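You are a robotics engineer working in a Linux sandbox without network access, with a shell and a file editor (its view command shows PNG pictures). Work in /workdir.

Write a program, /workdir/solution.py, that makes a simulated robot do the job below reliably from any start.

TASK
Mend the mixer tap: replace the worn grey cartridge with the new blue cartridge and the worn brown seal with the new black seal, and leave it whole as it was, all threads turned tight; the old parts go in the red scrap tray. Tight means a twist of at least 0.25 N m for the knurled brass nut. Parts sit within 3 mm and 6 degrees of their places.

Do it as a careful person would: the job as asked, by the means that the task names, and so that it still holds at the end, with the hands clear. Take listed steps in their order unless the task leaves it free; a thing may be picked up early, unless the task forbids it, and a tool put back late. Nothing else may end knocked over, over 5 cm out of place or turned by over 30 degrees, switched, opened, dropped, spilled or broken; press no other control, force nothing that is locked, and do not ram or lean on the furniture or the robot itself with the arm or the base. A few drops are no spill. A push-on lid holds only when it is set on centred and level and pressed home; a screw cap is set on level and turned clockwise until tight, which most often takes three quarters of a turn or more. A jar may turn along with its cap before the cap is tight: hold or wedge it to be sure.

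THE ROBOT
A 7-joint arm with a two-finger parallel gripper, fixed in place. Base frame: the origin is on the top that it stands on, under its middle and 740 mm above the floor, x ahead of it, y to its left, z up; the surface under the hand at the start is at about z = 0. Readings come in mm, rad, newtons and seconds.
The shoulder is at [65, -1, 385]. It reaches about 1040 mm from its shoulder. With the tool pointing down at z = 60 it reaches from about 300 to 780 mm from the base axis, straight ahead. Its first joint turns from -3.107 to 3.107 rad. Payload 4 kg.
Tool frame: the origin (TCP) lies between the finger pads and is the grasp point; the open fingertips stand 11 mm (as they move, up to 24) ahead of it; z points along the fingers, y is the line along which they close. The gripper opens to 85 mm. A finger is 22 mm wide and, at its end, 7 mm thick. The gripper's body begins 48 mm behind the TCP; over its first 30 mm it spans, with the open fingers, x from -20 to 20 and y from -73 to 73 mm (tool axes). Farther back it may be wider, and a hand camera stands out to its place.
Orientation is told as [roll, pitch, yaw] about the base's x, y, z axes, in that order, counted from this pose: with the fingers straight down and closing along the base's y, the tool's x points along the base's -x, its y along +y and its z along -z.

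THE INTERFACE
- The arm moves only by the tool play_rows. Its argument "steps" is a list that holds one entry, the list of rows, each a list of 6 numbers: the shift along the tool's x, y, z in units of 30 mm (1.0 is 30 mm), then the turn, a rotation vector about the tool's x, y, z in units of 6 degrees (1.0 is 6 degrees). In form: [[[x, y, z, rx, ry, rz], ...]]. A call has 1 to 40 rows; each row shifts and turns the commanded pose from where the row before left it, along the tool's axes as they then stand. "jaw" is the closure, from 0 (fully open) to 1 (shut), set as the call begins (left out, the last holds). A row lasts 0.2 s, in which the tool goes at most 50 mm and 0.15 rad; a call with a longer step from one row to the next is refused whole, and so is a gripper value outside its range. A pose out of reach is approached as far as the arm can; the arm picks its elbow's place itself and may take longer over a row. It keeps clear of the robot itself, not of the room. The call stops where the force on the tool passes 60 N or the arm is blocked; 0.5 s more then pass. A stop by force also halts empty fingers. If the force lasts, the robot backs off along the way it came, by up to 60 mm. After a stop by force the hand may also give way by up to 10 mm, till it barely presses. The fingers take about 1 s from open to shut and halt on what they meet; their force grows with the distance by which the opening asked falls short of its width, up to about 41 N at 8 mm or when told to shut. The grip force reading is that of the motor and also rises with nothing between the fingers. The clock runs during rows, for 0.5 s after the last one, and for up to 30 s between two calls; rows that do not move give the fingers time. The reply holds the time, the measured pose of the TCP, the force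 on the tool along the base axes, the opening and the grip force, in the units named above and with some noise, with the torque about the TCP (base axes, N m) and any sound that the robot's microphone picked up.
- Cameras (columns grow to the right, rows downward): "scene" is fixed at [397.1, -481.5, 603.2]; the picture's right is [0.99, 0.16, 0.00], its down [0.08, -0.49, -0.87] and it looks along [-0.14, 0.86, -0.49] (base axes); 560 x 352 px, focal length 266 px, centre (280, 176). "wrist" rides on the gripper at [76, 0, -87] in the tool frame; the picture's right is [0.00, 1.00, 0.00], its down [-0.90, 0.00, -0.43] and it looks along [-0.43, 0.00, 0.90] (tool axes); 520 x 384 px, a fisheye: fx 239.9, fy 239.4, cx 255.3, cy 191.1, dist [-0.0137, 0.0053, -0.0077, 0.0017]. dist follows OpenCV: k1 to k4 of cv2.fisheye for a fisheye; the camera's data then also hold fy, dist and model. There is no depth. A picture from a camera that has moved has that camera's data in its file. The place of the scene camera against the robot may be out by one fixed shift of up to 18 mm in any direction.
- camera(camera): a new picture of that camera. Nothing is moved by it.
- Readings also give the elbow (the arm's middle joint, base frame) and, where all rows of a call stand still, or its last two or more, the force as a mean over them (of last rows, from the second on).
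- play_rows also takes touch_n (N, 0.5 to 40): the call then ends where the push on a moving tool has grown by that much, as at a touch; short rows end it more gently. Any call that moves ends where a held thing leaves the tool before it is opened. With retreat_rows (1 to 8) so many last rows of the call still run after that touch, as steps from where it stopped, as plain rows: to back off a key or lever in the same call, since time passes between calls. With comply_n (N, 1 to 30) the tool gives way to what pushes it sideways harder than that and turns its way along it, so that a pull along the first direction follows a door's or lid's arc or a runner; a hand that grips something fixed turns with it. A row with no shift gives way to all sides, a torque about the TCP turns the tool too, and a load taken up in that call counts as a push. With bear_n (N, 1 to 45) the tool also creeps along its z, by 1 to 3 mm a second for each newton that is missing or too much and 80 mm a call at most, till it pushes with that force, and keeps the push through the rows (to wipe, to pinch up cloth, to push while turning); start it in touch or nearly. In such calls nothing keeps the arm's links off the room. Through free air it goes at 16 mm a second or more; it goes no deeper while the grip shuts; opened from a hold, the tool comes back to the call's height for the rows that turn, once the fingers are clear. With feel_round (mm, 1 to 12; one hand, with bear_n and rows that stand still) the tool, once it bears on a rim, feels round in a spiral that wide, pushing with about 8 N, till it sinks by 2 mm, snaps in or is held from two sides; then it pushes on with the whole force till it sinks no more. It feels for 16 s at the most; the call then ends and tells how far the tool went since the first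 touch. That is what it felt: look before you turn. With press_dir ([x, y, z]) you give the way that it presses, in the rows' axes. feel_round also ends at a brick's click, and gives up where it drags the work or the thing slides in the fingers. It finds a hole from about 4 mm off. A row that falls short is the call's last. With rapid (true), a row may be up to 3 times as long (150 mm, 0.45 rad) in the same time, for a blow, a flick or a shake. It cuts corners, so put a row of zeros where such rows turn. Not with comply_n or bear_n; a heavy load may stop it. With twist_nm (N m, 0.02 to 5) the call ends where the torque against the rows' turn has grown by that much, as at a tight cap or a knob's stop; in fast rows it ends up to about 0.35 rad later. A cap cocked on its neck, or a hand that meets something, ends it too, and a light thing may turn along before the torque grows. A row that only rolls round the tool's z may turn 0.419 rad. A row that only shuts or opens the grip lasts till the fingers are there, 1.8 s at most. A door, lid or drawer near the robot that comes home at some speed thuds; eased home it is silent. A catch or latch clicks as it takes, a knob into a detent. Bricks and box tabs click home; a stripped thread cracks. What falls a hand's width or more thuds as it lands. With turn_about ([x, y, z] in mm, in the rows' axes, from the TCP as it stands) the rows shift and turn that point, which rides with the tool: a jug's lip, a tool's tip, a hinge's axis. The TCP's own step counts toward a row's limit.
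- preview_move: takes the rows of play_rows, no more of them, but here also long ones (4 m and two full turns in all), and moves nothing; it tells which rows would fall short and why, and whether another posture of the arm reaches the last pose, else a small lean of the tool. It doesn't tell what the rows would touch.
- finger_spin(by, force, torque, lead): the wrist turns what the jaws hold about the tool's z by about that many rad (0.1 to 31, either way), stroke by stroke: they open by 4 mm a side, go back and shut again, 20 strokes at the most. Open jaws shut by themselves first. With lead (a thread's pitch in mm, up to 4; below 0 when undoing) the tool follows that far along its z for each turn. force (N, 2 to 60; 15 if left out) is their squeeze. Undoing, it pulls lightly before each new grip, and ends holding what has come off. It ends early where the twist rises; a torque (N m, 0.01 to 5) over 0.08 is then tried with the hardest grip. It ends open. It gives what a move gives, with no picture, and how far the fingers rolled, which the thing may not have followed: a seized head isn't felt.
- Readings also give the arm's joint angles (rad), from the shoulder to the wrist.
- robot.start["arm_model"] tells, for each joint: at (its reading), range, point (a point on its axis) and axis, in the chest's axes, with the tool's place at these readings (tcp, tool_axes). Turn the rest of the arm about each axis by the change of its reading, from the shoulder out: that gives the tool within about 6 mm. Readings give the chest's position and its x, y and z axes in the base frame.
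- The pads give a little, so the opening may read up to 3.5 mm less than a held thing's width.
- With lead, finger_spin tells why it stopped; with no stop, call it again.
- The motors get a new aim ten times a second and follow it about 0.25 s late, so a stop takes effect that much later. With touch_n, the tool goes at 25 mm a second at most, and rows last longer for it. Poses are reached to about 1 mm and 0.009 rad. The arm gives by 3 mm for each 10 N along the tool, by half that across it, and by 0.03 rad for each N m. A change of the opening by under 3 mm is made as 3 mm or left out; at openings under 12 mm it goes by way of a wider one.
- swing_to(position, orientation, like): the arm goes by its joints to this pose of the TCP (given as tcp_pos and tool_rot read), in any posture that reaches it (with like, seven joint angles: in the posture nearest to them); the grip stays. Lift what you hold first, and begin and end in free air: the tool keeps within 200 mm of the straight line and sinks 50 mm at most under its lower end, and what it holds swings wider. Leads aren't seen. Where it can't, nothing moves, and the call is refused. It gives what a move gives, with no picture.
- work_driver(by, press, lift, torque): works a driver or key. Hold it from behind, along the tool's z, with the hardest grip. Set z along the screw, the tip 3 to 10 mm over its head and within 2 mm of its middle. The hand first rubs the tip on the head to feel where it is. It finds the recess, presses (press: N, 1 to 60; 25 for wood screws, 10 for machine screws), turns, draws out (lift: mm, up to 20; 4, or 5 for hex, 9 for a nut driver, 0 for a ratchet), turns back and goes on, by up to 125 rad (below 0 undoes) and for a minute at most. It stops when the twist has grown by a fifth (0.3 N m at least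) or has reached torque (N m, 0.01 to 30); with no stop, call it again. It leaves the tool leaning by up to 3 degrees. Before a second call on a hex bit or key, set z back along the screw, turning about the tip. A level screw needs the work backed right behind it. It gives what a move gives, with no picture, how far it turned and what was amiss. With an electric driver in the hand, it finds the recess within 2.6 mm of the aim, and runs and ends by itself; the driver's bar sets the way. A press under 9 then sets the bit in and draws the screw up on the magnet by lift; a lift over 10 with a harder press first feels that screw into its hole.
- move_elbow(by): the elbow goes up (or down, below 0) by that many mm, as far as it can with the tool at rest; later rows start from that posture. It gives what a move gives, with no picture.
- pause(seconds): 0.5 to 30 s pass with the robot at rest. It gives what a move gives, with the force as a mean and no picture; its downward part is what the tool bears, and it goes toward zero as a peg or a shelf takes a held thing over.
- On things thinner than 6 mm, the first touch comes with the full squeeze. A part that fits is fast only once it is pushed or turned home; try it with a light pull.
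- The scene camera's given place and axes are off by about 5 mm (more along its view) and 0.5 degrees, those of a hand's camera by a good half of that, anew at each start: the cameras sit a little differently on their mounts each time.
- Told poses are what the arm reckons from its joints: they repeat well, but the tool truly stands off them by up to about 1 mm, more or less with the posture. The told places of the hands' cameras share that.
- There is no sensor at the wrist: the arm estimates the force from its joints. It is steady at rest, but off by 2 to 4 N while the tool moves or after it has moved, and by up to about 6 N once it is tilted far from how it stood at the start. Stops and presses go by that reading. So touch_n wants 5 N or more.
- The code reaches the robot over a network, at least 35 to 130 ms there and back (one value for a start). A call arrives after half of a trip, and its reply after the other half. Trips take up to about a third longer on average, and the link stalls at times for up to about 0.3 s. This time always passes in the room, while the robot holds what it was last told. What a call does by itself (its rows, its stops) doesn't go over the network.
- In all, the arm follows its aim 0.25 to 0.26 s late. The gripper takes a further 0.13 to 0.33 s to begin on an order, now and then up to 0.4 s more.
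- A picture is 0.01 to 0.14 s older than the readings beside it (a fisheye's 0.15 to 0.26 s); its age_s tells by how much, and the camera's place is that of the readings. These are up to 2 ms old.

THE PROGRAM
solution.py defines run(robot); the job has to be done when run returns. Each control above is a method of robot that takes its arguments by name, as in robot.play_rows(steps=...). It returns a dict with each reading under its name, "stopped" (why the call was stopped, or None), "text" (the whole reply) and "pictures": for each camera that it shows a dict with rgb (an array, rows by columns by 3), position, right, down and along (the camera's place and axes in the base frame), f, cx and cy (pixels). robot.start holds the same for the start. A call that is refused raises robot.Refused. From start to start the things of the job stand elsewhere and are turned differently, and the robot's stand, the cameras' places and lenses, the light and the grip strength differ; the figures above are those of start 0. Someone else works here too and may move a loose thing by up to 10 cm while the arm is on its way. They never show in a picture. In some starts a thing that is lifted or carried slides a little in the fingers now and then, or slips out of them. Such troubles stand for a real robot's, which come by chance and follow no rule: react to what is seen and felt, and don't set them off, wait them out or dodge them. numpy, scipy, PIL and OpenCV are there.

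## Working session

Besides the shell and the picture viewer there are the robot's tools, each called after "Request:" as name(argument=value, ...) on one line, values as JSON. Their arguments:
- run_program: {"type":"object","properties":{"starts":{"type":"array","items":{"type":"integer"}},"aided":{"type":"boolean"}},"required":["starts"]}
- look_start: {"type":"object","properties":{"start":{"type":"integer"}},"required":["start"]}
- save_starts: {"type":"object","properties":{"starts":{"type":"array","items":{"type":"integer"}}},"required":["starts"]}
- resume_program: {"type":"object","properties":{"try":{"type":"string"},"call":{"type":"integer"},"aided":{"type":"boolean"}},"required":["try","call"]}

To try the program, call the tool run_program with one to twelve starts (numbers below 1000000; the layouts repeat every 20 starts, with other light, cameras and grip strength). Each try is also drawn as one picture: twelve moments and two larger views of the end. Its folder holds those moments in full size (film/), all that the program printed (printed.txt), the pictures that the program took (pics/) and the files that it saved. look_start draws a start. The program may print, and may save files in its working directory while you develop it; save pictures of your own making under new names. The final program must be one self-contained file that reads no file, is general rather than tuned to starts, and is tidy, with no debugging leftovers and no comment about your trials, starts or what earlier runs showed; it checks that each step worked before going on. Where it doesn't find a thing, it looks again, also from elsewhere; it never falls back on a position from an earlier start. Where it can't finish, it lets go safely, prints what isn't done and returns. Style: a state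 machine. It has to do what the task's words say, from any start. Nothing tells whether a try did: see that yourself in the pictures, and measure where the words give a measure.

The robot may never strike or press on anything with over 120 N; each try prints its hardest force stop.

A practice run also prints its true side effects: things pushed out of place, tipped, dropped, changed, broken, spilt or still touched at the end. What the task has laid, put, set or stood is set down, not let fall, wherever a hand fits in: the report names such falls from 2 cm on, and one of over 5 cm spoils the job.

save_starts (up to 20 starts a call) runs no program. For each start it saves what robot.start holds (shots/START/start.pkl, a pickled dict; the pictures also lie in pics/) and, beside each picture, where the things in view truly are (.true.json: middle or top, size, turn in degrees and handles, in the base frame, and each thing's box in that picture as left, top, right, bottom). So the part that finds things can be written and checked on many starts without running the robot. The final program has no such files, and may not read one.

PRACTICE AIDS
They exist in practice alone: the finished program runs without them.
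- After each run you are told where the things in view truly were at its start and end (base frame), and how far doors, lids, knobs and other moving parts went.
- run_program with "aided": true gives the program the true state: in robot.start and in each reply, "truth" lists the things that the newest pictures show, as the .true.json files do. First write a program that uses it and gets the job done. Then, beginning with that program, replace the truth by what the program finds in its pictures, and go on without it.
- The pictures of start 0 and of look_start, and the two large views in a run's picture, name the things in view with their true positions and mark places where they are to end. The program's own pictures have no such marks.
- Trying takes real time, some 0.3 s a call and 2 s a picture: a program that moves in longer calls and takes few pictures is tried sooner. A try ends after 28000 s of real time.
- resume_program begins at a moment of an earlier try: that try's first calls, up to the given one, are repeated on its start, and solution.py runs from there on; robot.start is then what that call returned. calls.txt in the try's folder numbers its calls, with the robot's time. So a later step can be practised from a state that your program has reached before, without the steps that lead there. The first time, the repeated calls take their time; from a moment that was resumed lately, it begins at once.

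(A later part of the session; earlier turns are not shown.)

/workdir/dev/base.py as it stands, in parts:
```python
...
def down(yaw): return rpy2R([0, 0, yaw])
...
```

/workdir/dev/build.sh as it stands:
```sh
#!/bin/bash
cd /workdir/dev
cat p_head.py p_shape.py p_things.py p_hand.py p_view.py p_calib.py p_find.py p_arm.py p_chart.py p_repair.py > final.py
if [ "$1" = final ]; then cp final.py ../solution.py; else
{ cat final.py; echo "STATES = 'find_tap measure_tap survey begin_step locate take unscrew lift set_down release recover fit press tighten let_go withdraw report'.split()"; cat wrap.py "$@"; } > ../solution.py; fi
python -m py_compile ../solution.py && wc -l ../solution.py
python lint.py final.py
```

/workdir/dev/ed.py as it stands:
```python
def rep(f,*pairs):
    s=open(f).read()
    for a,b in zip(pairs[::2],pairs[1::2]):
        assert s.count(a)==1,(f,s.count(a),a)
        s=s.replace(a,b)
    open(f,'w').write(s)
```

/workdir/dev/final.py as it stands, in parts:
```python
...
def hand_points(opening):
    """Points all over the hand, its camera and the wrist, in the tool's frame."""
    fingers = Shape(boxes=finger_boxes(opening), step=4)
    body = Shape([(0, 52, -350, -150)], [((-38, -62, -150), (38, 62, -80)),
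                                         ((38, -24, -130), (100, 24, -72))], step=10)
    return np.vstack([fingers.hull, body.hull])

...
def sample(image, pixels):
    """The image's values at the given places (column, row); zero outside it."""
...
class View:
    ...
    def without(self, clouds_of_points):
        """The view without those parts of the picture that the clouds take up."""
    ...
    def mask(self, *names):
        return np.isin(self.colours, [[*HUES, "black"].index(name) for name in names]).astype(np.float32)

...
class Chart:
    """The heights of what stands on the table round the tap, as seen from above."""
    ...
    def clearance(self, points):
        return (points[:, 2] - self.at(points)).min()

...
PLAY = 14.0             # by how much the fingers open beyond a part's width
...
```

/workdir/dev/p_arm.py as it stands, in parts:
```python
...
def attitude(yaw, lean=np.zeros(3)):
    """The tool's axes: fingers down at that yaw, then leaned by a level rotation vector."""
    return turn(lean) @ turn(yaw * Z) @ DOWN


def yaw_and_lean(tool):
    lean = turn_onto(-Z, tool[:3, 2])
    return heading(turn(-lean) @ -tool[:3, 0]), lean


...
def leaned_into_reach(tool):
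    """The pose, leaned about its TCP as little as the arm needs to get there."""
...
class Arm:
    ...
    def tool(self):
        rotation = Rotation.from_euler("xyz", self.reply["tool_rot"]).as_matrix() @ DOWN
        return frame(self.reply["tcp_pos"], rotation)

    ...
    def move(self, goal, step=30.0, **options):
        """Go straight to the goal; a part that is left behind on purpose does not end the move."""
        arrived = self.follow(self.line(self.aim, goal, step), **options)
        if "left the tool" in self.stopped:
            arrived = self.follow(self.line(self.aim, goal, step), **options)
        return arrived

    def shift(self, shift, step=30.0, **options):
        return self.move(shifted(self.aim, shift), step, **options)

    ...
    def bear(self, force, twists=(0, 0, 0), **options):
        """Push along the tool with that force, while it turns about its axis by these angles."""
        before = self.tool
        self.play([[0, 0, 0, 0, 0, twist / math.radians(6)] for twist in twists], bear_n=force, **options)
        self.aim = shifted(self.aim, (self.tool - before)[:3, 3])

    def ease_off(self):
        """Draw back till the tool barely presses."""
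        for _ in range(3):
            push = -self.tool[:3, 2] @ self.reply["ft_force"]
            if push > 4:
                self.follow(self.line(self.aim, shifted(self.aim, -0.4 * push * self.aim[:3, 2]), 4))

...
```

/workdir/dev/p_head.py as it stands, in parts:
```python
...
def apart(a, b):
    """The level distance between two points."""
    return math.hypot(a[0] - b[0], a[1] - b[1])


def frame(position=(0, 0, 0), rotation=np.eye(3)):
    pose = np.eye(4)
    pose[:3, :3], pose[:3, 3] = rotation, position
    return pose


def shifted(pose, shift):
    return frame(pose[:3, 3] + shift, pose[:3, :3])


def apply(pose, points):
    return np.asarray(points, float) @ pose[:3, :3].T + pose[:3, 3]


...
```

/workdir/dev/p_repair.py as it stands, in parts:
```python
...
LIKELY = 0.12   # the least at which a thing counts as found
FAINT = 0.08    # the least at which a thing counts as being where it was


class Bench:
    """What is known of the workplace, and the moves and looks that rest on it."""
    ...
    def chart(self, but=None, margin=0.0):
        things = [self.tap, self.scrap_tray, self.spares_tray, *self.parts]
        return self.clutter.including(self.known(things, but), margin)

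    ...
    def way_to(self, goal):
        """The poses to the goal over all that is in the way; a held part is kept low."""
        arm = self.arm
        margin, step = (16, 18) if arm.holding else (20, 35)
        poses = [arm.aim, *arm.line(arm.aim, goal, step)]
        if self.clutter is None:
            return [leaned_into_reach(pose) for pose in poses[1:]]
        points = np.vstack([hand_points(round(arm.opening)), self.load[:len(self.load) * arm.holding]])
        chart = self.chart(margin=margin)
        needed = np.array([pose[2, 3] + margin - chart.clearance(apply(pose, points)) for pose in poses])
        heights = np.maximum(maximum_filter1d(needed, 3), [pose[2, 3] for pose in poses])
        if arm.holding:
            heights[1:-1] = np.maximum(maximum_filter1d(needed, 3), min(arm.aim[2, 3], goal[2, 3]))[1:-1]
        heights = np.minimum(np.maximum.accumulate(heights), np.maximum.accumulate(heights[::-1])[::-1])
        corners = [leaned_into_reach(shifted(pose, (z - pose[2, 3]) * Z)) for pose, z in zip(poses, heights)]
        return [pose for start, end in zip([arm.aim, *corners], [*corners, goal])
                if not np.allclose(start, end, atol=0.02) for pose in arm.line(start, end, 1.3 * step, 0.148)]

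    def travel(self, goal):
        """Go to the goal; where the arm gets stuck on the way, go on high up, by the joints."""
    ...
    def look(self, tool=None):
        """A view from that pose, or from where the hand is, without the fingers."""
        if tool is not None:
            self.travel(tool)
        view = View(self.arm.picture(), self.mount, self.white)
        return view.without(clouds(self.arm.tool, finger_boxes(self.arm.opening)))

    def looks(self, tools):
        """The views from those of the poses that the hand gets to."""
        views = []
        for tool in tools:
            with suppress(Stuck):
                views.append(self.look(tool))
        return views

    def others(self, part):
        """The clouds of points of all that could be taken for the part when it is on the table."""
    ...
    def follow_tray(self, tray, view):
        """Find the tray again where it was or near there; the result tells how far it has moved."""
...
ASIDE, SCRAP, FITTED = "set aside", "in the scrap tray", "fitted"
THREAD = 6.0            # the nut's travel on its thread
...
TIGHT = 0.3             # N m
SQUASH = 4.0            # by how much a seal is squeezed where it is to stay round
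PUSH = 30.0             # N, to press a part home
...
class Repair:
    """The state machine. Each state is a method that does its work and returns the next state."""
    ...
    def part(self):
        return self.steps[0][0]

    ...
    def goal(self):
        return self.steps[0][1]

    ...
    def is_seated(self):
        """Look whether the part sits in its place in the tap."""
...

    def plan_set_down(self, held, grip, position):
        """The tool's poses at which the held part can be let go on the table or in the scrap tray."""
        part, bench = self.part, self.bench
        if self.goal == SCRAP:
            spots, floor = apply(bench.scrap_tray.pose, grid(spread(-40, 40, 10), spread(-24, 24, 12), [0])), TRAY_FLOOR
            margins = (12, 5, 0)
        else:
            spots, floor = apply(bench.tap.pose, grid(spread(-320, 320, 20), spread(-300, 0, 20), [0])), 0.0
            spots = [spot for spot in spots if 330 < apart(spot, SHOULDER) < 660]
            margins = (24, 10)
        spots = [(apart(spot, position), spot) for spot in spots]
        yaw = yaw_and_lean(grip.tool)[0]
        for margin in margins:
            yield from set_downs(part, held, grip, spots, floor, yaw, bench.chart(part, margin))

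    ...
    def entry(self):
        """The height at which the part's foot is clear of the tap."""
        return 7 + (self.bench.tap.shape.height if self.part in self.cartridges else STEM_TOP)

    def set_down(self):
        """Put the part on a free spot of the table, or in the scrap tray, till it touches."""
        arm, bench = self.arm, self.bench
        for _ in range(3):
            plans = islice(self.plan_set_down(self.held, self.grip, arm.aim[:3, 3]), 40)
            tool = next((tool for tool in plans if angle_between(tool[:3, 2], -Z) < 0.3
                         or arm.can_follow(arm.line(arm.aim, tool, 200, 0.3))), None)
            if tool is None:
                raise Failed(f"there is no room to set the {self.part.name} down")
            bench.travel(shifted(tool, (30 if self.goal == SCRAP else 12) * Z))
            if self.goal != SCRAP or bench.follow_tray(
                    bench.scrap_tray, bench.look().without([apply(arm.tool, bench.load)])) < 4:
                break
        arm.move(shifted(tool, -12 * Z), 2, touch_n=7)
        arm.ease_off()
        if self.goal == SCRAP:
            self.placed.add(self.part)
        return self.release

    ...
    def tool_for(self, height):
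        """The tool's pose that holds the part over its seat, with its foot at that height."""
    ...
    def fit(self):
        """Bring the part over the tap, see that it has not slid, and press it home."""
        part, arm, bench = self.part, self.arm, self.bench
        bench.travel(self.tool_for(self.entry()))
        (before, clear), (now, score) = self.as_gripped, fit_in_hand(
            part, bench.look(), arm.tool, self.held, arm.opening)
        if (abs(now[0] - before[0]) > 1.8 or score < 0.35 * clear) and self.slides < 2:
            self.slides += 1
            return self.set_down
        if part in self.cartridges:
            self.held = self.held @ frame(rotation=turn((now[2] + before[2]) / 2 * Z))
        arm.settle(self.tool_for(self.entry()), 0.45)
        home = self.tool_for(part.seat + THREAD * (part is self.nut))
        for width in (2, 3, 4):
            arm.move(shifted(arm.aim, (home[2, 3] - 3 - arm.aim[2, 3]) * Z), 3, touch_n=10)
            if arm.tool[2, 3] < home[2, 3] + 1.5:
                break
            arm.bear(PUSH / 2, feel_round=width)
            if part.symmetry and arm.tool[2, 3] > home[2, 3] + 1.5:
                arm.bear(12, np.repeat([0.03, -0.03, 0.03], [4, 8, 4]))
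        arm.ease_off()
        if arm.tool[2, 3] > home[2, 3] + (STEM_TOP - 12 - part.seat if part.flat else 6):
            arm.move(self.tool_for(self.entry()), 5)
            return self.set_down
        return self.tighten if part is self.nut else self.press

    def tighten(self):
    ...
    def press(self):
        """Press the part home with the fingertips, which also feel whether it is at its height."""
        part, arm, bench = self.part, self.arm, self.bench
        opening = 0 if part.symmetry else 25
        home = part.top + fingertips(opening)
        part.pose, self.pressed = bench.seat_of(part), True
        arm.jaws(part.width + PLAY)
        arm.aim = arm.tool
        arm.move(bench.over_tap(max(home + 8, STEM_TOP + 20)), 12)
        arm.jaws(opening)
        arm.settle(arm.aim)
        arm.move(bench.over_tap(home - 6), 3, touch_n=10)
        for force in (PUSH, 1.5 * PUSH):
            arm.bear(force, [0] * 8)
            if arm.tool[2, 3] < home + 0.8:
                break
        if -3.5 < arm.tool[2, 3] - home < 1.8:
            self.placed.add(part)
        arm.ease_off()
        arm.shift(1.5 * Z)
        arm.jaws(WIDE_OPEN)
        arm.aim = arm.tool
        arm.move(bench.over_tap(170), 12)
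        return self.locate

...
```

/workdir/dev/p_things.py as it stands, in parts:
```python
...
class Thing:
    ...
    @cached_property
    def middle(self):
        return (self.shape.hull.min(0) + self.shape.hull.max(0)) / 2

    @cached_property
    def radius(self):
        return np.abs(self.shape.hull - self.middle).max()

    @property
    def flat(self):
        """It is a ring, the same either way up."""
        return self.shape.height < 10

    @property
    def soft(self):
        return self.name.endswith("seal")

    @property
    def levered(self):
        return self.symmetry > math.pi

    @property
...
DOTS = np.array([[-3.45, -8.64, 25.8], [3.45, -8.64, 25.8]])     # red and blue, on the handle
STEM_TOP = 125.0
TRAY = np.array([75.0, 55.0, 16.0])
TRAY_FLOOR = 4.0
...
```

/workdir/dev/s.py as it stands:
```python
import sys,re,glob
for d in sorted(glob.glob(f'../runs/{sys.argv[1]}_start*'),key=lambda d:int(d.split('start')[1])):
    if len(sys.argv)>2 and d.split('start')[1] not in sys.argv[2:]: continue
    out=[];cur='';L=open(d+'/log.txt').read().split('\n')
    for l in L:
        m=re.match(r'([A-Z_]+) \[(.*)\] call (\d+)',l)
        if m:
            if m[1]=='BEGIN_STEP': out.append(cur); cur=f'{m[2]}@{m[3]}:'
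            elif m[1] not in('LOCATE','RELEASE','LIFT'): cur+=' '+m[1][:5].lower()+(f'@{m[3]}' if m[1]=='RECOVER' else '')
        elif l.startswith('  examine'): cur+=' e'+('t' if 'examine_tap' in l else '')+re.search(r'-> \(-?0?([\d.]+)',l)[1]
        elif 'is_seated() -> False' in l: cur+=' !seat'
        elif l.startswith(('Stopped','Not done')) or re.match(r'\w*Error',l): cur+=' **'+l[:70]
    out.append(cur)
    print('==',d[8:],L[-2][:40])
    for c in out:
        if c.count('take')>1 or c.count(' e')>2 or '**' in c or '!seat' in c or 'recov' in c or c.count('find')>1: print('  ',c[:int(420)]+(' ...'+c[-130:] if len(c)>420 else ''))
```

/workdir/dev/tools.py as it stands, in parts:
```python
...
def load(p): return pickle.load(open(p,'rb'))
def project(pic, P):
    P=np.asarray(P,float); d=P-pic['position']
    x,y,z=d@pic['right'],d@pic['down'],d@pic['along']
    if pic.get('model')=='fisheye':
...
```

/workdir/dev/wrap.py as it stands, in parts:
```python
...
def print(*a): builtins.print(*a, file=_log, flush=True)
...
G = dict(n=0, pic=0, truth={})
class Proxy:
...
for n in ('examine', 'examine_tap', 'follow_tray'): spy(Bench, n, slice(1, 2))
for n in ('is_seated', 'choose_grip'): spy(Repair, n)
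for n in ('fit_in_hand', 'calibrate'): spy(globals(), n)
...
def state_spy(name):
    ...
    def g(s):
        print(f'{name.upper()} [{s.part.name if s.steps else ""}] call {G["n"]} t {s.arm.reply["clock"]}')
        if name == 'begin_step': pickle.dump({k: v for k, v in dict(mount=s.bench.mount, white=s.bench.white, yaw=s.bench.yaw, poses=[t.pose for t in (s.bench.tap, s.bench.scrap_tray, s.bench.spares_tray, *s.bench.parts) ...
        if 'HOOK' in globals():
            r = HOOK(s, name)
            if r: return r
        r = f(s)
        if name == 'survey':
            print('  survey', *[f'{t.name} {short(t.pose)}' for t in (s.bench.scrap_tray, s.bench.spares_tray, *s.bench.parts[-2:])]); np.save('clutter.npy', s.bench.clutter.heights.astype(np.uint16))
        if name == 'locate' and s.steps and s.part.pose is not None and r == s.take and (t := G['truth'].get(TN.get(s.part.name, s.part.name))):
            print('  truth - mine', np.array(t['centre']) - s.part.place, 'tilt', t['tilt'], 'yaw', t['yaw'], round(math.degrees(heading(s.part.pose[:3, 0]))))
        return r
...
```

Request:
run_program(starts=[4,15,10,11,12,13,16,17], aided=true)

```text
start 4: the program ran to its end; ended at 534 s after 366 calls; force stops 0; side effects: none; picture: runs/025_start4/film.png
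truly, at the start (base frame, mm): new blue cartridge middle [610.0, 397.0, 40.0], turned -137.0 degrees; new black seal middle [652.0, 437.0, 8.0], turned -137.0 degrees; chrome shroud middle [526.0, 194.0, 87.0], turned -131.0 degrees; mixer handle middle [503.0, 215.0, 119.0], turned -131.0 degrees; red scrap tray top [386.0, 65.0, 4.0], turned -131.0 degrees
truly, at the end (base frame, mm): new blue cartridge middle [527.0, 194.0, 89.0], turned -131.0 degrees; new black seal middle [615.0, 370.0, 8.0], turned -129.0 degrees; pressure ring middle [370.0, 199.0, 4.0], turned -177.0 degrees; chrome shroud middle [489.0, 334.0, 19.0], turned -161.0 degrees; mixer handle middle [619.0, 300.0, 13.0], turned -132.0 degrees; knurled brass nut middle [392.0, 285.0, 16.0], turned -130.0 degrees; worn grey cartridge middle [365.0, 58.0, 40.0], turned -131.0 degrees; worn brown seal middle [410.0, 70.0, 8.0], turned -132.0 degrees; red scrap tray top [386.0, 65.0, 4.0], turned -131.0 degrees; spares tray middle [631.0, 418.0, 8.0], turned -137.0 degrees; tap leaflet middle [759.0, 108.0, 133.0], turned -142.0 degrees
left 7

start 15: the program ran to its end; ended at 762 s after 569 calls; force stops 0; side effects: none; picture: runs/025_start15/film.png
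truly, at the start (base frame, mm): new blue cartridge middle [170.0, -235.0, 40.0], turned -69.0 degrees; new black seal middle [150.0, -181.0, 8.0], turned -69.0 degrees; chrome shroud middle [401.0, -294.0, 87.0], turned -51.0 degrees; mixer handle middle [376.0, -313.0, 119.0], turned -51.0 degrees; red scrap tray top [504.0, -454.0, 4.0], turned -51.0 degrees; spares tray middle [160.0, -207.0, 8.0], turned -69.0 degrees
truly, at the end (base frame, mm): new blue cartridge middle [401.0, -294.0, 89.0], turned -51.0 degrees; new black seal middle [325.0, -334.0, 4.0], turned 80.0 degrees; pressure ring middle [244.0, -319.0, 4.0], turned 23.0 degrees; chrome shroud middle [277.0, -394.0, 19.0], turned -57.0 degrees; mixer handle middle [307.0, -241.0, 13.0], turned 8.0 degrees; knurled brass nut middle [354.0, -460.0, 16.0], turned -47.0 degrees; worn grey cartridge middle [511.0, -476.0, 40.0], turned -51.0 degrees; worn brown seal middle [505.0, -431.0, 8.0], turned -60.0 degrees; red scrap tray top [505.0, -455.0, 4.0], turned -51.0 degrees; tap leaflet middle [509.0, -138.0, 133.0], turned -55.0 degrees; spares tray middle [160.0, -207.0, 8.0], turned -69.0 degrees; red scrap tray middle [505.0, -455.0, 8.0], turned -51.0 degrees
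left 7

start 10: the program ran to its end; ended at 805 s after 569 calls; force stops 0; side effects: none; picture: runs/025_start10/film.png
truly, at the start (base frame, mm): new blue cartridge middle [412.0, 22.0, 40.0], turned -19.0 degrees; new black seal middle [357.0, 41.0, 8.0], turned -19.0 degrees; chrome shroud middle [554.0, 164.0, 87.0], turned -6.0 degrees; mixer handle middle [551.0, 132.0, 119.0], turned -6.0 degrees; red scrap tray top [741.0, 124.0, 4.0], turned -6.0 degrees; spares tray middle [384.0, 32.0, 8.0], turned -19.0 degrees; red scrap tray middle [741.0, 124.0, 8.0], turned -6.0 degrees
truly, at the end (base frame, mm): new blue cartridge middle [554.0, 163.0, 89.0], turned -7.0 degrees; new black seal middle [470.0, -13.0, 4.0], turned 144.0 degrees; pressure ring middle [355.0, 185.0, 4.0], turned 16.0 degrees; chrome shroud middle [518.0, -29.0, 19.0], turned -8.0 degrees; mixer handle middle [450.0, 135.0, 13.0], turned 54.0 degrees; knurled brass nut middle [638.0, 14.0, 16.0], turned -6.0 degrees; worn grey cartridge middle [757.0, 110.0, 40.0], turned -7.0 degrees; worn brown seal middle [719.0, 140.0, 8.0], turned -7.0 degrees; red scrap tray top [742.0, 124.0, 4.0], turned -6.0 degrees; spares tray middle [384.0, 32.0, 8.0], turned -19.0 degrees
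left 7

start 11: the program ran to its end; ended at 704 s after 487 calls; force stops 0; side effects: none; picture: runs/025_start11/film.png
truly, at the start (base frame, mm): new blue cartridge middle [397.0, 165.0, 40.0], turned 24.0 degrees; new black seal middle [344.0, 141.0, 8.0], turned 24.0 degrees; chrome shroud middle [522.0, 253.0, 87.0], turned 0.0 degrees; mixer handle middle [523.0, 222.0, 119.0], turned 0.0 degrees; red scrap tray top [713.0, 234.0, 4.0], turned 0.0 degrees; tap leaflet middle [431.0, 508.0, 133.0], turned 18.0 degrees; spares tray middle [370.0, 153.0, 8.0], turned 24.0 degrees
truly, at the end (base frame, mm): new blue cartridge middle [521.0, 253.0, 90.0], turned 2.0 degrees; new black seal middle [518.0, 253.0, 107.0], turned -80.0 degrees; pressure ring middle [463.0, 53.0, 4.0], turned -30.0 degrees; chrome shroud middle [524.0, 93.0, 19.0], turned 0.0 degrees; mixer handle middle [403.0, 252.0, 13.0], turned 30.0 degrees; knurled brass nut middle [623.0, 114.0, 16.0], turned 1.0 degrees; worn grey cartridge middle [733.0, 225.0, 40.0], turned 1.0 degrees; worn brown seal middle [691.0, 248.0, 8.0], turned 2.0 degrees; red scrap tray top [713.0, 235.0, 4.0], turned 0.0 degrees; basin mixer box middle [31.0, 510.0, 30.0], turned 3.0 degrees
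left 7

start 12: the program ran to its end; ended at 612 s after 405 calls; force stops 0; side effects: none; picture: runs/025_start12/film.png
truly, at the start (base frame, mm): new blue cartridge middle [302.0, 248.0, 40.0], turned 27.0 degrees; new black seal middle [250.0, 222.0, 8.0], turned 27.0 degrees; chrome shroud middle [486.0, 328.0, 87.0], turned 5.0 degrees; mixer handle middle [489.0, 297.0, 119.0], turned 5.0 degrees; red scrap tray top [677.0, 326.0, 4.0], turned 5.0 degrees
truly, at the end (base frame, mm): new blue cartridge middle [486.0, 328.0, 89.0], turned 6.0 degrees; new black seal middle [370.0, 249.0, 16.0], turned 27.0 degrees; pressure ring middle [504.0, 108.0, 4.0], turned 6.0 degrees; chrome shroud middle [559.0, 194.0, 19.0], turned 36.0 degrees; mixer handle middle [439.0, 183.0, 13.0], turned 65.0 degrees; knurled brass nut middle [658.0, 203.0, 16.0], turned 6.0 degrees; worn grey cartridge middle [696.0, 315.0, 40.0], turned 3.0 degrees; worn brown seal middle [652.0, 334.0, 8.0], turned 6.0 degrees; red scrap tray top [679.0, 326.0, 4.0], turned 5.0 degrees; spares tray middle [275.0, 235.0, 8.0], turned 27.0 degrees; tap leaflet middle [390.0, 524.0, 133.0], turned -5.0 degrees
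left 7

start 13: the program ran to its end; ended at 473 s after 323 calls; force stops 0; side effects: none; picture: runs/025_start13/film.png
truly, at the start (base frame, mm): new blue cartridge middle [406.0, 114.0, 40.0], turned -20.0 degrees; new black seal middle [351.0, 134.0, 8.0], turned -20.0 degrees; chrome shroud middle [502.0, 279.0, 87.0], turned 1.0 degrees; mixer handle middle [503.0, 248.0, 119.0], turned 1.0 degrees; red scrap tray top [692.0, 263.0, 4.0], turned 1.0 degrees; tap leaflet middle [430.0, 523.0, 133.0], turned -8.0 degrees; basin mixer box middle [6.0, 529.0, 30.0], turned 4.0 degrees
truly, at the end (base frame, mm): new blue cartridge middle [502.0, 279.0, 89.0], turned 3.0 degrees; new black seal middle [385.0, 168.0, 16.0], turned -15.0 degrees; pressure ring middle [524.0, 98.0, 4.0], turned -26.0 degrees; chrome shroud middle [615.0, 76.0, 19.0], turned 60.0 degrees; mixer handle middle [383.0, 277.0, 13.0], turned 31.0 degrees; knurled brass nut middle [664.0, 162.0, 16.0], turned 9.0 degrees; worn grey cartridge middle [712.0, 255.0, 40.0], turned 0.0 degrees; worn brown seal middle [671.0, 280.0, 8.0], turned 1.0 degrees; red scrap tray top [693.0, 264.0, 4.0], turned 1.0 degrees; basin mixer box middle [6.0, 529.0, 30.0], turned 4.0 degrees
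left 7

start 16: the program ran to its end; ended at 870 s after 619 calls; force stops 0; side effects: none; picture: runs/025_start16/film.png
truly, at the start (base frame, mm): new blue cartridge middle [401.0, -51.0, 40.0], turned -28.0 degrees; new black seal middle [350.0, -23.0, 8.0], turned -28.0 degrees; chrome shroud middle [562.0, -149.0, 87.0], turned -39.0 degrees; mixer handle middle [543.0, -173.0, 119.0], turned -39.0 degrees; red scrap tray top [698.0, -283.0, 4.0], turned -39.0 degrees; tap leaflet middle [784.0, -34.0, 133.0], turned -22.0 degrees; spares tray middle [375.0, -37.0, 8.0], turned -28.0 degrees
truly, at the end (base frame, mm): new blue cartridge middle [562.0, -149.0, 89.0], turned -37.0 degrees; new black seal middle [367.0, -211.0, 4.0], turned 134.0 degrees; pressure ring middle [362.0, -144.0, 4.0], turned -39.0 degrees; chrome shroud middle [539.0, -308.0, 19.0], turned -9.0 degrees; mixer handle middle [444.0, -235.0, 13.0], turned 51.0 degrees; knurled brass nut middle [438.0, -307.0, 16.0], turned -37.0 degrees; worn grey cartridge middle [724.0, -268.0, 40.0], turned -40.0 degrees; worn brown seal middle [686.0, -269.0, 8.0], turned -30.0 degrees; red scrap tray top [699.0, -283.0, 4.0], turned -39.0 degrees; spares tray middle [375.0, -37.0, 8.0], turned -28.0 degrees
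left 7

start 17: the program ran to its end; ended at 1000 s after 673 calls; force stops 0; side effects: none; picture: runs/025_start17/film.png
truly, at the start (base frame, mm): new blue cartridge middle [303.0, 183.0, 40.0], turned 2.0 degrees; new black seal middle [246.0, 181.0, 8.0], turned 2.0 degrees; chrome shroud middle [491.0, 217.0, 87.0], turned -4.0 degrees; mixer handle middle [489.0, 185.0, 119.0], turned -4.0 degrees; red scrap tray top [679.0, 184.0, 4.0], turned -4.0 degrees; red scrap tray middle [679.0, 184.0, 8.0], turned -4.0 degrees
truly, at the end (base frame, mm): chrome shroud middle [491.0, 217.0, 87.0], turned 26.0 degrees; mixer handle middle [490.0, 185.0, 119.0], turned -2.0 degrees; worn grey cartridge middle [699.0, 172.0, 40.0], turned -5.0 degrees; worn brown seal middle [660.0, 199.0, 8.0], turned 0.0 degrees; red scrap tray top [681.0, 184.0, 4.0], turned -4.0 degrees; red scrap tray middle [681.0, 184.0, 8.0], turned -4.0 degrees
left 0
```

```bash
cd /workdir/dev; python s.py 025; cd ../runs; for d in 025_start13 025_start17; do awk '/^TAKE \[new seal/{c++} /^LOCATE/{if(c)exit} c>=1' $d/log.txt | tail -n +8 | head -16 | sed 's/q \[[^]]*\]//' | cut -c1-180; done
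```

```text
== 025_start4 Not done: new seal fitted; pressure ring
   new seal@253: e.60 take fit set_d e.00 e.60 take fit set_d e.00 e.59 take fit press !seat et.02 e.63 take **Stopped: there is no room to grip the new seal. let_g withd repor **Not done: new seal fitted; pressure ring fitted; nut fitted; shroud fi
== 025_start10 Not done: new seal fitted; pressure ring
   worn seal@160: take recov@174 !seat et.43 take set_d e.41
   new seal@266: e.61 take fit set_d e.00 e.61 take fit set_d e.00 e.45 take set_d e.65 take fit press !seat et.04 e.57 take e.57 take e.58 take fit press !seat et.02 e.52 take fit press !seat et.04 e.58 take fit press !seat et.02 e.56 **Stopped: the new seal does not get fitted. let_g withd repor **Not done: new seal fitted; pressure ring fitted; nut fitted; shroud fi
== 025_start11 Not done: new seal fitted; pressure ring
   worn seal@160: take recov@174 !seat et.48 take set_d e.39
   new seal@266: e.63 take fit set_d e.00 e.61 take fit set_d e.00 e.61 take fit press !seat et.06 e.58 take fit press !seat et.02 e.59 take fit recov@440 !seat et.25 e.24 e.34 take **Stopped: the hand does not get to where it is needed. let_g withd repor **Not done: new seal fitted; pressure ring fitted; nut fitted; shroud fi
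== 025_start12 Not done: new seal fitted; pressure ring
   new seal@253: e.56 take fit set_d e.00 e.48 take fit set_d e.00 e.07 e.08 e.37 take fit press !seat et.02 e.32 take **Stopped: there is no room to grip the new seal. let_g withd repor **Not done: new seal fitted; pressure ring fitted; nut fitted; shroud fi
== 025_start13 Not done: new seal fitted; pressure ring
   new seal@247: e.53 take fit set_d e.12 e.51 take fit set_d e.00 e.32 take **Stopped: there is no room to grip the new seal. let_g withd repor **Not done: new seal fitted; pressure ring fitted; nut fitted; shroud fi
== 025_start15 Not done: new seal fitted; pressure ring
   worn seal@162: take recov@176 !seat et.38 take set_d e.43
   new seal@269: e.62 take set_d e.00 e.61 take set_d e.00 e.62 take set_d e.00 e.60 take set_d e.65 take fit set_d e.00 e.67 take fit set_d e.00 e.57 take fit press !seat et.01 e.64 take fit press !seat et.02 e.52 take fit press !seat et.04 e.04 e.51 **Stopped: the new seal does not get fitted. let_g withd repor **Not done: new seal fitted; pressure ring fitted; nut fitted; shroud fi
== 025_start16 Not done: new seal fitted; pressure ring
   worn seal@163: take recov@176 !seat et.37 take set_d e.41
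   new seal@271: e.56 take fit set_d e.00 e.57 take fit set_d e.00 e.59 take fit press !seat et.02 e.54 take fit press !seat et.03 e.57 take fit press !seat et.03 e.59 take fit press !seat et.03 e.57 take fit press !seat et.02 e.57 take fit press !seat et.01 e.42 take set_d e.64 **Stopped: the new seal does not get fitted. let_g withd repor **Not done: new seal fitted; pressure ring fitted; nut fitted; shroud fi
== 025_start17 The tap is mended; the nut bears 0.41 N 
   new seal@246: e.46 take fit set_d e.00 e.43 take fit set_d e.00 e.47 take fit press !seat et.02 e.41 take fit press !seat et.02 e.37 take fit press
   L[take] new seal 0.50 <[-152.4 -142.4    4. ] tilt 0 yaw 0>
    .260 play_ 9 {'touch_n': 12} t 392.5 [-152.5 -141.9   28.4] L0.2 F [0.4, 0.4, 1.4] Tz 0.07 w 47.2  
    .261 play_ 1 {'jaw': 0.66} t 394.0 [-152.6 -142.    28.3] L0.2 F [0.4, 0.2, 1.4] Tz 0.08 w 30.1  
LIFT [new seal] call 261 t 394.0
    .262 play_ 1  t 394.8 [-152.6 -142.    28.4] L0.2 F [0.2, 0.3, 1.3] Tz 0.08 w 30.1  
    T [-152.6 -143.1    8. ] tilt 0 yaw -20.0 [4.0, 12.0]
  fit_in_hand() -> ([-0.46, 0.21, 0.0] 0.51) p263 0.1s
FIT [new seal] call 263 t 394.8
    .264 play_ 19  t 399.4 [  0.1   0.5 156.1] L0.2 F [0.7, 0.2, 1.7] Tz 0.02 w 29.2  
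    .265 play_ 1  t 400.2 [  0.1   0.4 156.1] L0.2 F [0.7, 0.5, 1.9] Tz 0.02 w 29.2  
    T [-125.2 -116.5    8. ] tilt 0 yaw -19.0 [4.0, 12.0]
  fit_in_hand() -> ([-0.38, -0.23, 0.0] 0.00) p266 0.1s
SET_DOWN [new seal] call 266 t 400.2
    .267 play_ 20  t 405.2 [ 124.2 -178.    59.9] L0.4 F [-8.4, 0.6, 38.0] Tz 0.02 w 30.8  
    .268 play_ 13 {'touch_n': 7} t 406.6 [ 125.1 -178.4   60.8] L1.0 F [-0.3, -0.6, 4.0] Tz 0.0 w 29.5  stopped in row 4: the force on the tool changed by as much as was aske
RELEASE [new seal] call 268 t 406.6
   L[take] new seal 0.49 <[-241.4  -55.1    4. ] tilt 0 yaw 5>
    .259 play_ 9 {'touch_n': 12} t 385.0 [-241.8  -55.2   28.3] L0.2 F [0.0, -0.3, -1.2] Tz 0.14 w 46.9  
    .260 play_ 1 {'jaw': 0.66} t 386.1 [-241.6  -55.    28.5] L0.2 F [0.2, -0.1, -1.1] Tz 0.18 w 30.1  
LIFT [new seal] call 260 t 386.1
    .261 play_ 1  t 386.9 [-241.7  -55.1   28.4] L0.2 F [0.0, -0.3, -1.0] Tz 0.16 w 29.0  
    T [-242.2  -56.1    8. ] tilt 0 yaw 2.0 [4.0, 12.0]
  fit_in_hand() -> ([-0.09, 0.47, 0.0] 0.48) p262 0.1s
FIT [new seal] call 262 t 386.9
    .263 play_ 22  t 392.0 [  0.6  -0.2 156.6] L0.1 F [0.7, -0.1, -0.1] Tz 0.25 w 28.7  
    .264 play_ 1  t 392.8 [  0.3  -0.3 156.8] L0.1 F [0.6, 0.0, -0.4] Tz 0.22 w 28.7  
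    T [-218.6  -51.2    8. ] tilt 0 yaw 3.0 [4.0, 12.0]
  fit_in_hand() -> ([1.28, 0.03, 0.0] 0.00) p265 0.1s
SET_DOWN [new seal] call 265 t 392.8
    .266 play_ 21  t 398.0 [ 101.1 -219.5   36.6] L0.1 F [0.8, -0.3, 0.6] Tz 0.1 w 28.7  
    .267 play_ 12 {'touch_n': 7} t 400.6 [ 102.  -219.3   23. ] L0.2 F [-0.3, -1.1, 0.6] Tz 0.04 w 28.7  stopped in row 10: the force on the tool changed by as much as was ask
RELEASE [new seal] call 267 t 400.6
```

```bash
cd /workdir/dev; cat > w3.py <<'E'
# lists the moves of things that were not being handled
import sys,glob,os,re,numpy as np
from tools import load
np.set_printoptions(precision=0,suppress=True)
TN = {'handle': 'mixer handle', 'shroud': 'chrome shroud', 'nut': 'knurled brass nut', 'worn seal': 'worn brown seal', 'worn cartridge': 'worn grey cartridge', 'new cartridge': 'new blue cartridge', 'new seal': 'new black seal'}
for d in sorted(sum((glob.glob(f'../runs/{a}_start*') for a in sys.argv[1:]),[])):
    steps=[(int(c),TN.get(n,n)) for n,c in re.findall(r'BEGIN_STEP \[(.*)\] call (\d+)',open(d+'/log.txt').read())]
    cur=lambda p:([n for c,n in steps if c<p] or [''])[-1]
    last={}
    for p in sorted(int(os.path.basename(f)[1:-4]) for f in glob.glob(d+'/p*.pkl')):
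        P=load(f'{d}/p{p}.pkl')
        for t in P['truth'] or []:
            n=t['name']
            if 'centre' not in t: continue
            c=np.array(t['centre'])
            if n in last and np.linalg.norm(c-last[n][1])>6 and n not in (cur(p),cur(last[n][0])): print(d[8:],n,last[n][0],p,cur(last[n][0]),'/',cur(p),last[n][1],c-last[n][1],'yaw',t['yaw']-last[n][2])
            last[n]=(p,c,t['yaw'])
E
python w3.py 020 022 024 025
```

```text
020_start1 chrome shroud 183 203 pressure ring / pressure ring [625. 168.  19.] [ 37. -83.   0.] yaw 0.0
022_start11 tap leaflet 245 256 new blue cartridge / new blue cartridge [432. 507. 133.] [30. -4.  0.] yaw 2.0
022_start2 new blue cartridge 441 462 pressure ring / pressure ring [ 571. -110.   89.] [ 5. -4. 20.] yaw -6.0
022_start2 new black seal 441 462 pressure ring / pressure ring [ 571. -111.   87.] [ 5. -3. 20.] yaw -7.0
022_start2 new blue cartridge 480 501 pressure ring / pressure ring [ 572. -113.  109.] [ -1.   3. -13.] yaw 1.0
022_start2 new black seal 480 501 pressure ring / pressure ring [ 572. -113.  107.] [  0.   3. -13.] yaw 0.0
022_start2 new blue cartridge 519 539 pressure ring / pressure ring [ 571. -110.   96.] [ 0. -1. -7.] yaw 9.0
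022_start2 new black seal 519 539 pressure ring / pressure ring [ 572. -110.   94.] [-1. -1. -7.] yaw 8.0
022_start3 new blue cartridge 339 355 pressure ring / pressure ring [487. 213.  89.] [ 4.  0. 20.] yaw -5.0
022_start3 new black seal 339 355 pressure ring / pressure ring [487. 213.  87.] [ 4.  0. 21.] yaw -4.0
022_start3 new blue cartridge 369 374 pressure ring / pressure ring [491. 213. 109.] [-1.  0. -8.] yaw 0.0
022_start3 new black seal 369 374 pressure ring / pressure ring [491. 213. 107.] [-1.  0. -8.] yaw 0.0
022_start3 new blue cartridge 374 395 pressure ring / pressure ring [490. 213. 101.] [ -3.   0. -12.] yaw 3.0
022_start3 new black seal 374 395 pressure ring / pressure ring [490. 213.  99.] [ -3.   0. -12.] yaw 3.0
022_start8 mixer handle 145 159 pressure ring / pressure ring [259. 358.  13.] [-58.  24.   0.] yaw 4.0
024_start10 worn brown seal 200 207 worn grey cartridge / worn grey cartridge [718. 139.   8.] [-15. -26.   0.] yaw -1.0
024_start10 new blue cartridge 268 284 new black seal / new black seal [555. 164.  89.] [  37. -184.  -53.] yaw 79.0
024_start9 chrome shroud 157 160 pressure ring / pressure ring [312. 420.  19.] [ -3. -64.   0.] yaw 1.0
025_start10 chrome shroud 316 324 new black seal / new black seal [537.   5.  19.] [-38. -46.   0.] yaw 1.0
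025_start10 chrome shroud 341 352 new black seal / new black seal [499. -41.  19.] [17. 10.  0.] yaw -1.0
025_start13 chrome shroud 144 158 pressure ring / pressure ring [564. 160.  19.] [ 45. -83.   0.] yaw -1.0
025_start13 chrome shroud 266 274 new black seal / new black seal [609.  77.  19.] [ 6. -1.  0.] yaw 0.0
```

```bash
cd /workdir/dev; cat > mkresume.py <<'E'
import sys,pickle,zlib,base64,numpy as np
from tools import load
d,left=sys.argv[1],int(sys.argv[2]); S=load(f'../runs/{d}/state{left}.pkl')
S={k:(v.tolist() if isinstance(v,(np.ndarray,np.floating)) else v) for k,v in S.items()}; S['poses']=[None if p is None else p.tolist() for p in S['poses']]
c=base64.b64encode(zlib.compress(np.load(f'../runs/{d}/clutter.npy').tobytes(),9))
open('hook_resume.py','w').write(f'''
import zlib, base64
S={S!r}
C={c!r}
def run(robot):
    P = Proxy(robot); P.start = dict(robot.pause(seconds=0.5)); P.start['pictures'] = robot.camera(camera='wrist')['pictures']; G['n'] = S['call'] + 2
    R = G['job'] = Repair(P); b = R.bench
    b.mount, b.white, b.yaw = np.array(S['mount']), np.array(S['white']), S['yaw']
    for t, q in zip((b.tap, b.scrap_tray, b.spares_tray, *b.parts), S['poses']): t.pose = None if q is None else np.array(q)
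    b.clutter = Chart(b.tap.place); b.clutter.heights = np.frombuffer(zlib.decompress(base64.b64decode(C)), np.uint16).reshape(800, 800).astype(np.float32)
    R.steps = R.steps[len(R.steps) - S['left']:][:NSTEPS]; R.placed = {{p for p in b.parts if p.name in S['placed']}}
    if 'aim' in S: R.arm.aim = np.array(S['aim'])
    R.find_tap = lambda: R.begin_step
    try: R.run()
    except Exception: print(traceback.format_exc()); raise
    builtins.print('left', len(R.steps))
NSTEPS = {sys.argv[3] if len(sys.argv)>3 else 99}
'''); print('resume at call',S['call'])
E
python - <<'E'
from ed import rep
rep('wrap.py',"dict(mount=s.bench.mount,","dict(aim=s.arm.aim, mount=s.bench.mount,")
rep('p_repair.py',"SQUASH = 4.0            # by how much a seal is squeezed where it is to stay round","SQUASH = 11.0           # by how much a seal is squeezed; it still passes the stem then",
"""        for width in (2, 3, 4):
            arm.move(shifted(arm.aim, (home[2, 3] - 3 - arm.aim[2, 3]) * Z), 3, touch_n=10)
            if arm.tool[2, 3] < home[2, 3] + 1.5:
                break
            arm.bear(PUSH / 2, feel_round=width)
            if part.symmetry and arm.tool[2, 3] > home[2, 3] + 1.5:
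                arm.bear(12, np.repeat([0.03, -0.03, 0.03], [4, 8, 4]))
        arm.ease_off()
        if arm.tool[2, 3] > home[2, 3] + (STEM_TOP - 12 - part.seat if part.flat else 6):
            arm.move(self.tool_for(self.entry()), 5)
            return self.set_down
        return self.tighten if part is self.nut else self.press
""","""        threaded = home + (NECK_TOP - 3 - part.seat if part.flat else 5)
        for width in (2, 3, 4):
            arm.shift((home - 3 - arm.aim[2, 3]) * Z, 3, touch_n=10)
            if arm.height > home + 1.5:
                arm.bear(PUSH / 2, feel_round=width)
            if arm.height > home + 1.5 and part.symmetry:
                arm.bear(12, np.repeat([0.03, -0.03, 0.03], [4, 8, 4]))
            if arm.height < threaded:
                arm.ease_off()
                return self.tighten if part is self.nut else self.press
        arm.move(self.tool_for(self.entry()), 5)
        return self.set_down
""",
"home = self.tool_for(part.seat + THREAD * (part is self.nut))","home = self.tool_for(part.seat + THREAD * (part is self.nut))[2, 3]",
"if arm.tool[2, 3] < home + 0.8","if arm.height < home + 0.8","-3.5 < arm.tool[2, 3] - home","-3.5 < arm.height - home",
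'''        for _ in range(3):
            plans = islice(self.plan_set_down(self.held, self.grip, arm.aim[:3, 3]), 40)
''','''        position, taken = arm.aim[:3, 3], []
        for _ in range(5):
            plans = islice(self.plan_set_down(self.held, self.grip, position, taken), 40)
''',
'''            bench.travel(shifted(tool, (30 if self.goal == SCRAP else 12) * Z))
            if self.goal != SCRAP or bench.follow_tray(
                    bench.scrap_tray, bench.look().without([apply(arm.tool, bench.load)])) < 4:
                break
        arm.move(shifted(tool, -12 * Z), 2, touch_n=7)
''','''            spot = apply(tool @ self.held, self.part.middle)
            view = bench.look_past_load(spot, yaw_and_lean(tool)[0])
            if self.goal == SCRAP and bench.follow_tray(bench.scrap_tray, view) > 4:
                continue
            if bench.is_bare(view.without(bench.others(self.part)), tool):
                break
            taken.append(spot)
        bench.travel(shifted(tool, 12 * Z))
        arm.move(shifted(tool, -12 * Z), 2, touch_n=7)
''',
"def plan_set_down(self, held, grip, position):","def plan_set_down(self, held, grip, position, taken=()):",
"spots = [(apart(spot, position), spot) for spot in spots]","""spots = [(apart(spot, position) + sum(10 * max(0, 70 - apart(spot, other)) for other in taken), spot)
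                 for spot in spots]""",
'''    def looks(self, tools):''','''    def look_past_load(self, spot, yaw):
        """A view of a spot on the table while the hand holds a part."""
        rotation = attitude(yaw)
        height = LOOSE + np.linalg.norm(self.load[:, 2]).clip(0, self.load[:, 2].max() + 6)
        with suppress(Stuck):
            self.travel(leaned_into_reach(frame([*spot[:2], height] - 45 * rotation[:, 0], rotation)))
        return self.look().without([apply(self.arm.tool, self.load)])

    def is_bare(self, view, tool):
        """Whether the view shows only table or tray where the tool is to put its load down."""
        points = apply(tool, np.vstack([self.load, hand_points(round(self.arm.opening + PLAY))]))
        pixels = view.project(np.unique(np.round(points[points[:, 2] < 40] / 3) * [3, 3, 0], axis=0))
        return sample(view.open - view.mask("green", "red"), pixels).mean() < 0.06

    def looks(self, tools):''',
"np.linalg.norm(self.load[:, 2]).clip(0, self.load[:, 2].max() + 6)","self.load[:, 2].max() + 6",
"FAINT = 0.08    # the least at which a thing counts as being where it was\n","FAINT = 0.08    # the least at which a thing counts as being where it was\nLOOSE = 46.0    # a height that clears a part which someone has moved\n",
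"""        needed = np.array([pose[2, 3] + margin - chart.clearance(apply(pose, points)) for pose in poses])
""","""        if apart(goal[:3, 3], arm.aim[:3, 3]) > 20:
            chart.heights = np.maximum(chart.heights, LOOSE - margin)
        needed = np.array([pose[2, 3] + margin - chart.clearance(apply(pose, points)) for pose in poses])
""")
rep('p_things.py',"STEM_TOP = 125.0\n","NECK_TOP, STEM_TOP = 107.0, 125.0                                # of the cartridge in the tap\n")
rep('p_arm.py','''    @property
    def opening(self):''','''    @property
    def height(self):
        return self.reply["tcp_pos"][2]

    @property
    def opening(self):''')
rep('wrap.py',"for n in ('is_seated', 'choose_grip')","""_bare = Bench.is_bare
def _is_bare(s, view, tool):
    points = apply(tool, np.vstack([s.load, hand_points(round(s.arm.opening + PLAY))])); pixels = view.project(np.unique(np.round(points[points[:, 2] < 40] / 3) * [3, 3, 0], axis=0))
    r = _bare(s, view, tool); print(f"  is_bare {r} {sample(view.open - view.mask('green', 'red'), pixels).mean():.2f} open {sample(view.open, pixels).mean():.2f} p{G['pic']}"); return r
Bench.is_bare = _is_bare
for n in ('is_seated', 'choose_grip')""")
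rep('s.py',"        elif 'is_seated() -> False'","        elif 'is_bare False' in l: cur+=' !bare'\n        elif 'FORCED' in l: cur+=' DROP'\n        elif 'is_seated() -> False'","or '!seat' in c","or '!' in c")
E
python mkresume.py 025_start13 10 4; ./build.sh hook_resume.py
```

```text
resume at call 161
1811 ../solution.py
unused globals set()
unused attrs set()
long lines [558, 683, 832, 1004, 1049, 1209, 1324, 1326, 1366, 1375, 1408, 1428, 1444, 1448, 1532, 1600]
```

Request:
resume_program(try="025_start13", call=161, aided=true)

```text
start 13: the program ran to its end; ended at 443 s after 131 calls; force stops 0; side effects: none; picture: runs/026_start13/film.png
truly, at the start (base frame, mm): new blue cartridge middle [406.0, 114.0, 40.0], turned -20.0 degrees; new black seal middle [351.0, 134.0, 8.0], turned -20.0 degrees; chrome shroud middle [502.0, 279.0, 87.0], turned 1.0 degrees; mixer handle middle [503.0, 248.0, 119.0], turned 1.0 degrees; red scrap tray top [692.0, 263.0, 4.0], turned 1.0 degrees; tap leaflet middle [430.0, 523.0, 133.0], turned -8.0 degrees; basin mixer box middle [6.0, 529.0, 30.0], turned 4.0 degrees
truly, at the end (base frame, mm): new blue cartridge middle [502.0, 279.0, 89.0], turned 2.0 degrees; new black seal middle [503.0, 280.0, 87.0], turned -17.0 degrees; pressure ring middle [524.0, 98.0, 4.0], turned -26.0 degrees; chrome shroud middle [609.0, 77.0, 19.0], turned 60.0 degrees; mixer handle middle [383.0, 277.0, 13.0], turned 31.0 degrees; knurled brass nut middle [664.0, 162.0, 16.0], turned 9.0 degrees; worn grey cartridge middle [711.0, 255.0, 40.0], turned 1.0 degrees; worn brown seal middle [670.0, 280.0, 8.0], turned 1.0 degrees; red scrap tray top [693.0, 264.0, 4.0], turned 1.0 degrees; tap leaflet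 middle [430.0, 523.0, 133.0], turned -8.0 degrees; red scrap tray middle [693.0, 264.0, 8.0], turned 1.0 degrees; spares tray middle [378.0, 124.0, 8.0], turned -20.0 degrees
left 0
```

```bash
cd /workdir/dev; python s.py 026; grep -v "^    T\|L\[" ../runs/026*/log.txt | sed 's/q \[[^]]*\]//; s/Tz [-0-9.]*//; s/play_//' | awk '/^LIFT/{p=1} /^LOCATE|^PRESS/{p=0} p' | cut -c1-160 | head -70
```

```text
== 026_start13 Not done: nut shown to be tight.
   @291: withd repor **Not done: nut shown to be tight.
LIFT [worn seal] call 171 t 276.6
    .172  6  t 278.3 [  2.    0.9 135.4] L0.5 F [0.1, -0.2, -0.2]  w 32.8  
    .173  1 {'jaw': 0.51} t 279.5 [  0.3  -0.2 129.7] L0.2 F [1.0, -0.3, 1.1]  w 41.6  
    .174  1  t 280.2 [  0.2  -0.4 116.5] L0.2 F [0.7, 0.2, 1.2]  w 41.6  
    .175  1 {'jaw': 0.74} t 281.6 [  0.5  -0.5 118. ] L0.2 F [1.1, 0.1, 1.2]  w 32.8  
    .176  4  t 282.9 [ -0.4   0.  148.3] L0.2 F [1.1, 0.5, -0.5]  w 22.9  
SET_DOWN [worn seal] call 176 t 282.9
    .177  15  t 286.5 [169.7  43.   77.4] L0.3 F [-1.6, 0.3, -0.1]  w 22.9  
    .178  1  t 287.3 [169.2  42.5  76.9] L0.2 F [-0.7, 1.0, 0.1]  w 22.9  
  follow_tray(scrap tray) -> 0.82 p179 0.1s
  is_bare True 0.02 open 1.00 p179
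    .180  6  t 289.3 [169.2  -2.7  40.9] L0.2 F [0.6, 0.4, 1.8]  w 22.9  
    .181  12 {'touch_n': 7} t 291.9 [170.2  -2.6  27.9] L0.2 F [0.0, -0.1, 2.9]  w 22.9  stopped in row 10: the force on the tool changed by as much as was ask
RELEASE [worn seal] call 181 t 291.9
    .182  1 {'jaw': 0.45} t 293.2 [169.4  -2.5  27.9] L0.2 F [0.9, -0.4, -0.3]  w 47.5  
    .183  3  t 294.4 [168.9  -2.9  53.8] L0.2 F [0.2, -0.2, -0.4]  w 47.5  
LIFT [worn cartridge] call 199 t 313.8
    .200  6  t 315.6 [ -0.5  -0.8 124.4] L0.2 F [3.2, 1.2, -20.2]  w 22.0  
    .201  2  t 317.2 [ -0.    0.5 148.7] L0.3 F [0.7, -0.4, 1.3]  w 22.0  
SET_DOWN [worn cartridge] call 201 t 317.2
    .202  14  t 321.4 [208.7  17.3 111.8] L0.3 F [0.6, -1.3, -1.7]  w 22.0  
    .203  1  t 322.2 [208.6  17.2 111.7] L0.3 F [0.8, -1.1, -1.5]  w 22.0  
  follow_tray(scrap tray) -> 0.86 p204 0.1s
  is_bare True 0.00 open 1.00 p204
    .205  6  t 324.1 [208.5 -27.5  74.9] L0.3 F [0.3, 0.4, 1.0]  w 22.0  
    .206  12 {'touch_n': 7} t 326.8 [208.6 -27.6  61.4] L0.4 F [0.4, 0.3, 1.7]  w 22.0  stopped in row 11: the force on the tool changed by as much as was ask
RELEASE [worn cartridge] call 206 t 326.8
    .207  1 {'jaw': 0.58} t 328.2 [208.6 -27.6  61.3] L0.3 F [0.6, 0.6, 1.0]  w 36.4  
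    .208  5  t 329.9 [208.8 -28.  111.1] L0.3 F [0.6, 0.0, -1.6]  w 36.4  
LIFT [new cartridge] call 229 t 353.6
    .230  1  t 354.3 [ -98.3 -163.4   62. ] L0.3 F [0.8, 0.6, 1.6]  w 22.0  
  fit_in_hand() -> ([-0.11, 0.26, -0.01] 0.17) p231 0.1s
FIT [new cartridge] call 231 t 354.3
    .232  17  t 358.4 [  0.4   0.1 147.2] L0.0 F [1.0, 0.8, 0.8]  w 22.0  
    .233  1  t 359.2 [  0.6  -0.2 147.6] L0.0 F [0.7, 0.8, 0.3]  w 22.0  
  fit_in_hand() -> ([0.56, 0.02, -0.03] 0.24) p234 0.1s
    .235  1  t 360.1 [  0.5   0.  147.4] L0.0 F [1.0, 0.0, 1.1]  w 22.0  
    .236  1  t 360.8 [  0.5  -0.1 147.4] L0.0 F [1.0, 0.0, 1.3]  w 22.0  
    .237  1  t 361.6 [ -0.9  -0.3 148.2] L0.0 F [1.5, 0.2, 0.1]  w 22.0  
    .238  1  t 362.3 [  0.   -1.  147.9] L0.0 F [0.8, 0.1, 0.0]  w 22.0  
    .239  1  t 363.1 [  0.4   0.2 147.8] L0.0 F [-0.1, -0.3, 0.1]  w 22.0  
    .240  14 {'touch_n': 10} t 366.4 [  0.3   0.3 111. ] L0.2 F [-0.9, 0.1, 8.5]  w 22.0  
    .241  1  t 367.1 [  0.2   0.2 111. ] L0.2 F [0.9, 1.5, 2.6]  w 22.0  
LIFT [new seal] call 268 t 397.1
    .269  1  t 397.8 [-152.6 -142.6   28.2] L0.1 F [0.4, -0.8, 1.6]  w 20.3  
  fit_in_hand() -> ([0.22, 0.17, 0.0] 0.43) p270 0.1s
FIT [new seal] call 270 t 397.8
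    .271  19  t 402.3 [ -0.4  -0.4 155.7] L0.1 F [0.4, -0.2, 0.9]  w 20.3  
    .272  1  t 403.1 [ -0.3  -0.3 155.6] L0.1 F [-0.2, -0.9, 0.8]  w 20.3  
  fit_in_hand() -> ([0.23, 0.0, 0.0] 0.35) p273 0.1s
    .274  18 {'touch_n': 10} t 406.2 [  0.3  -0.2 129.3] L0.1 F [0.0, 0.7, 1.9]  w 32.4  stopped in row 12: the force on the tool changed by as much as was ask
    .275  3 {'bear_n': 15.0, 'feel_round': 2} t 423.4 [  0.5  -0.1 126.3] L0.6 F [1.7, 3.1, 6.0]  w 32.4  the tool went since the first touch: [-0.1, -0.1, -2.9
    .276  1  t 424.1 [  0.4  -1.2 126.6] L0.7 F [2.5, 3.6, 2.6]  w 32.4  
```

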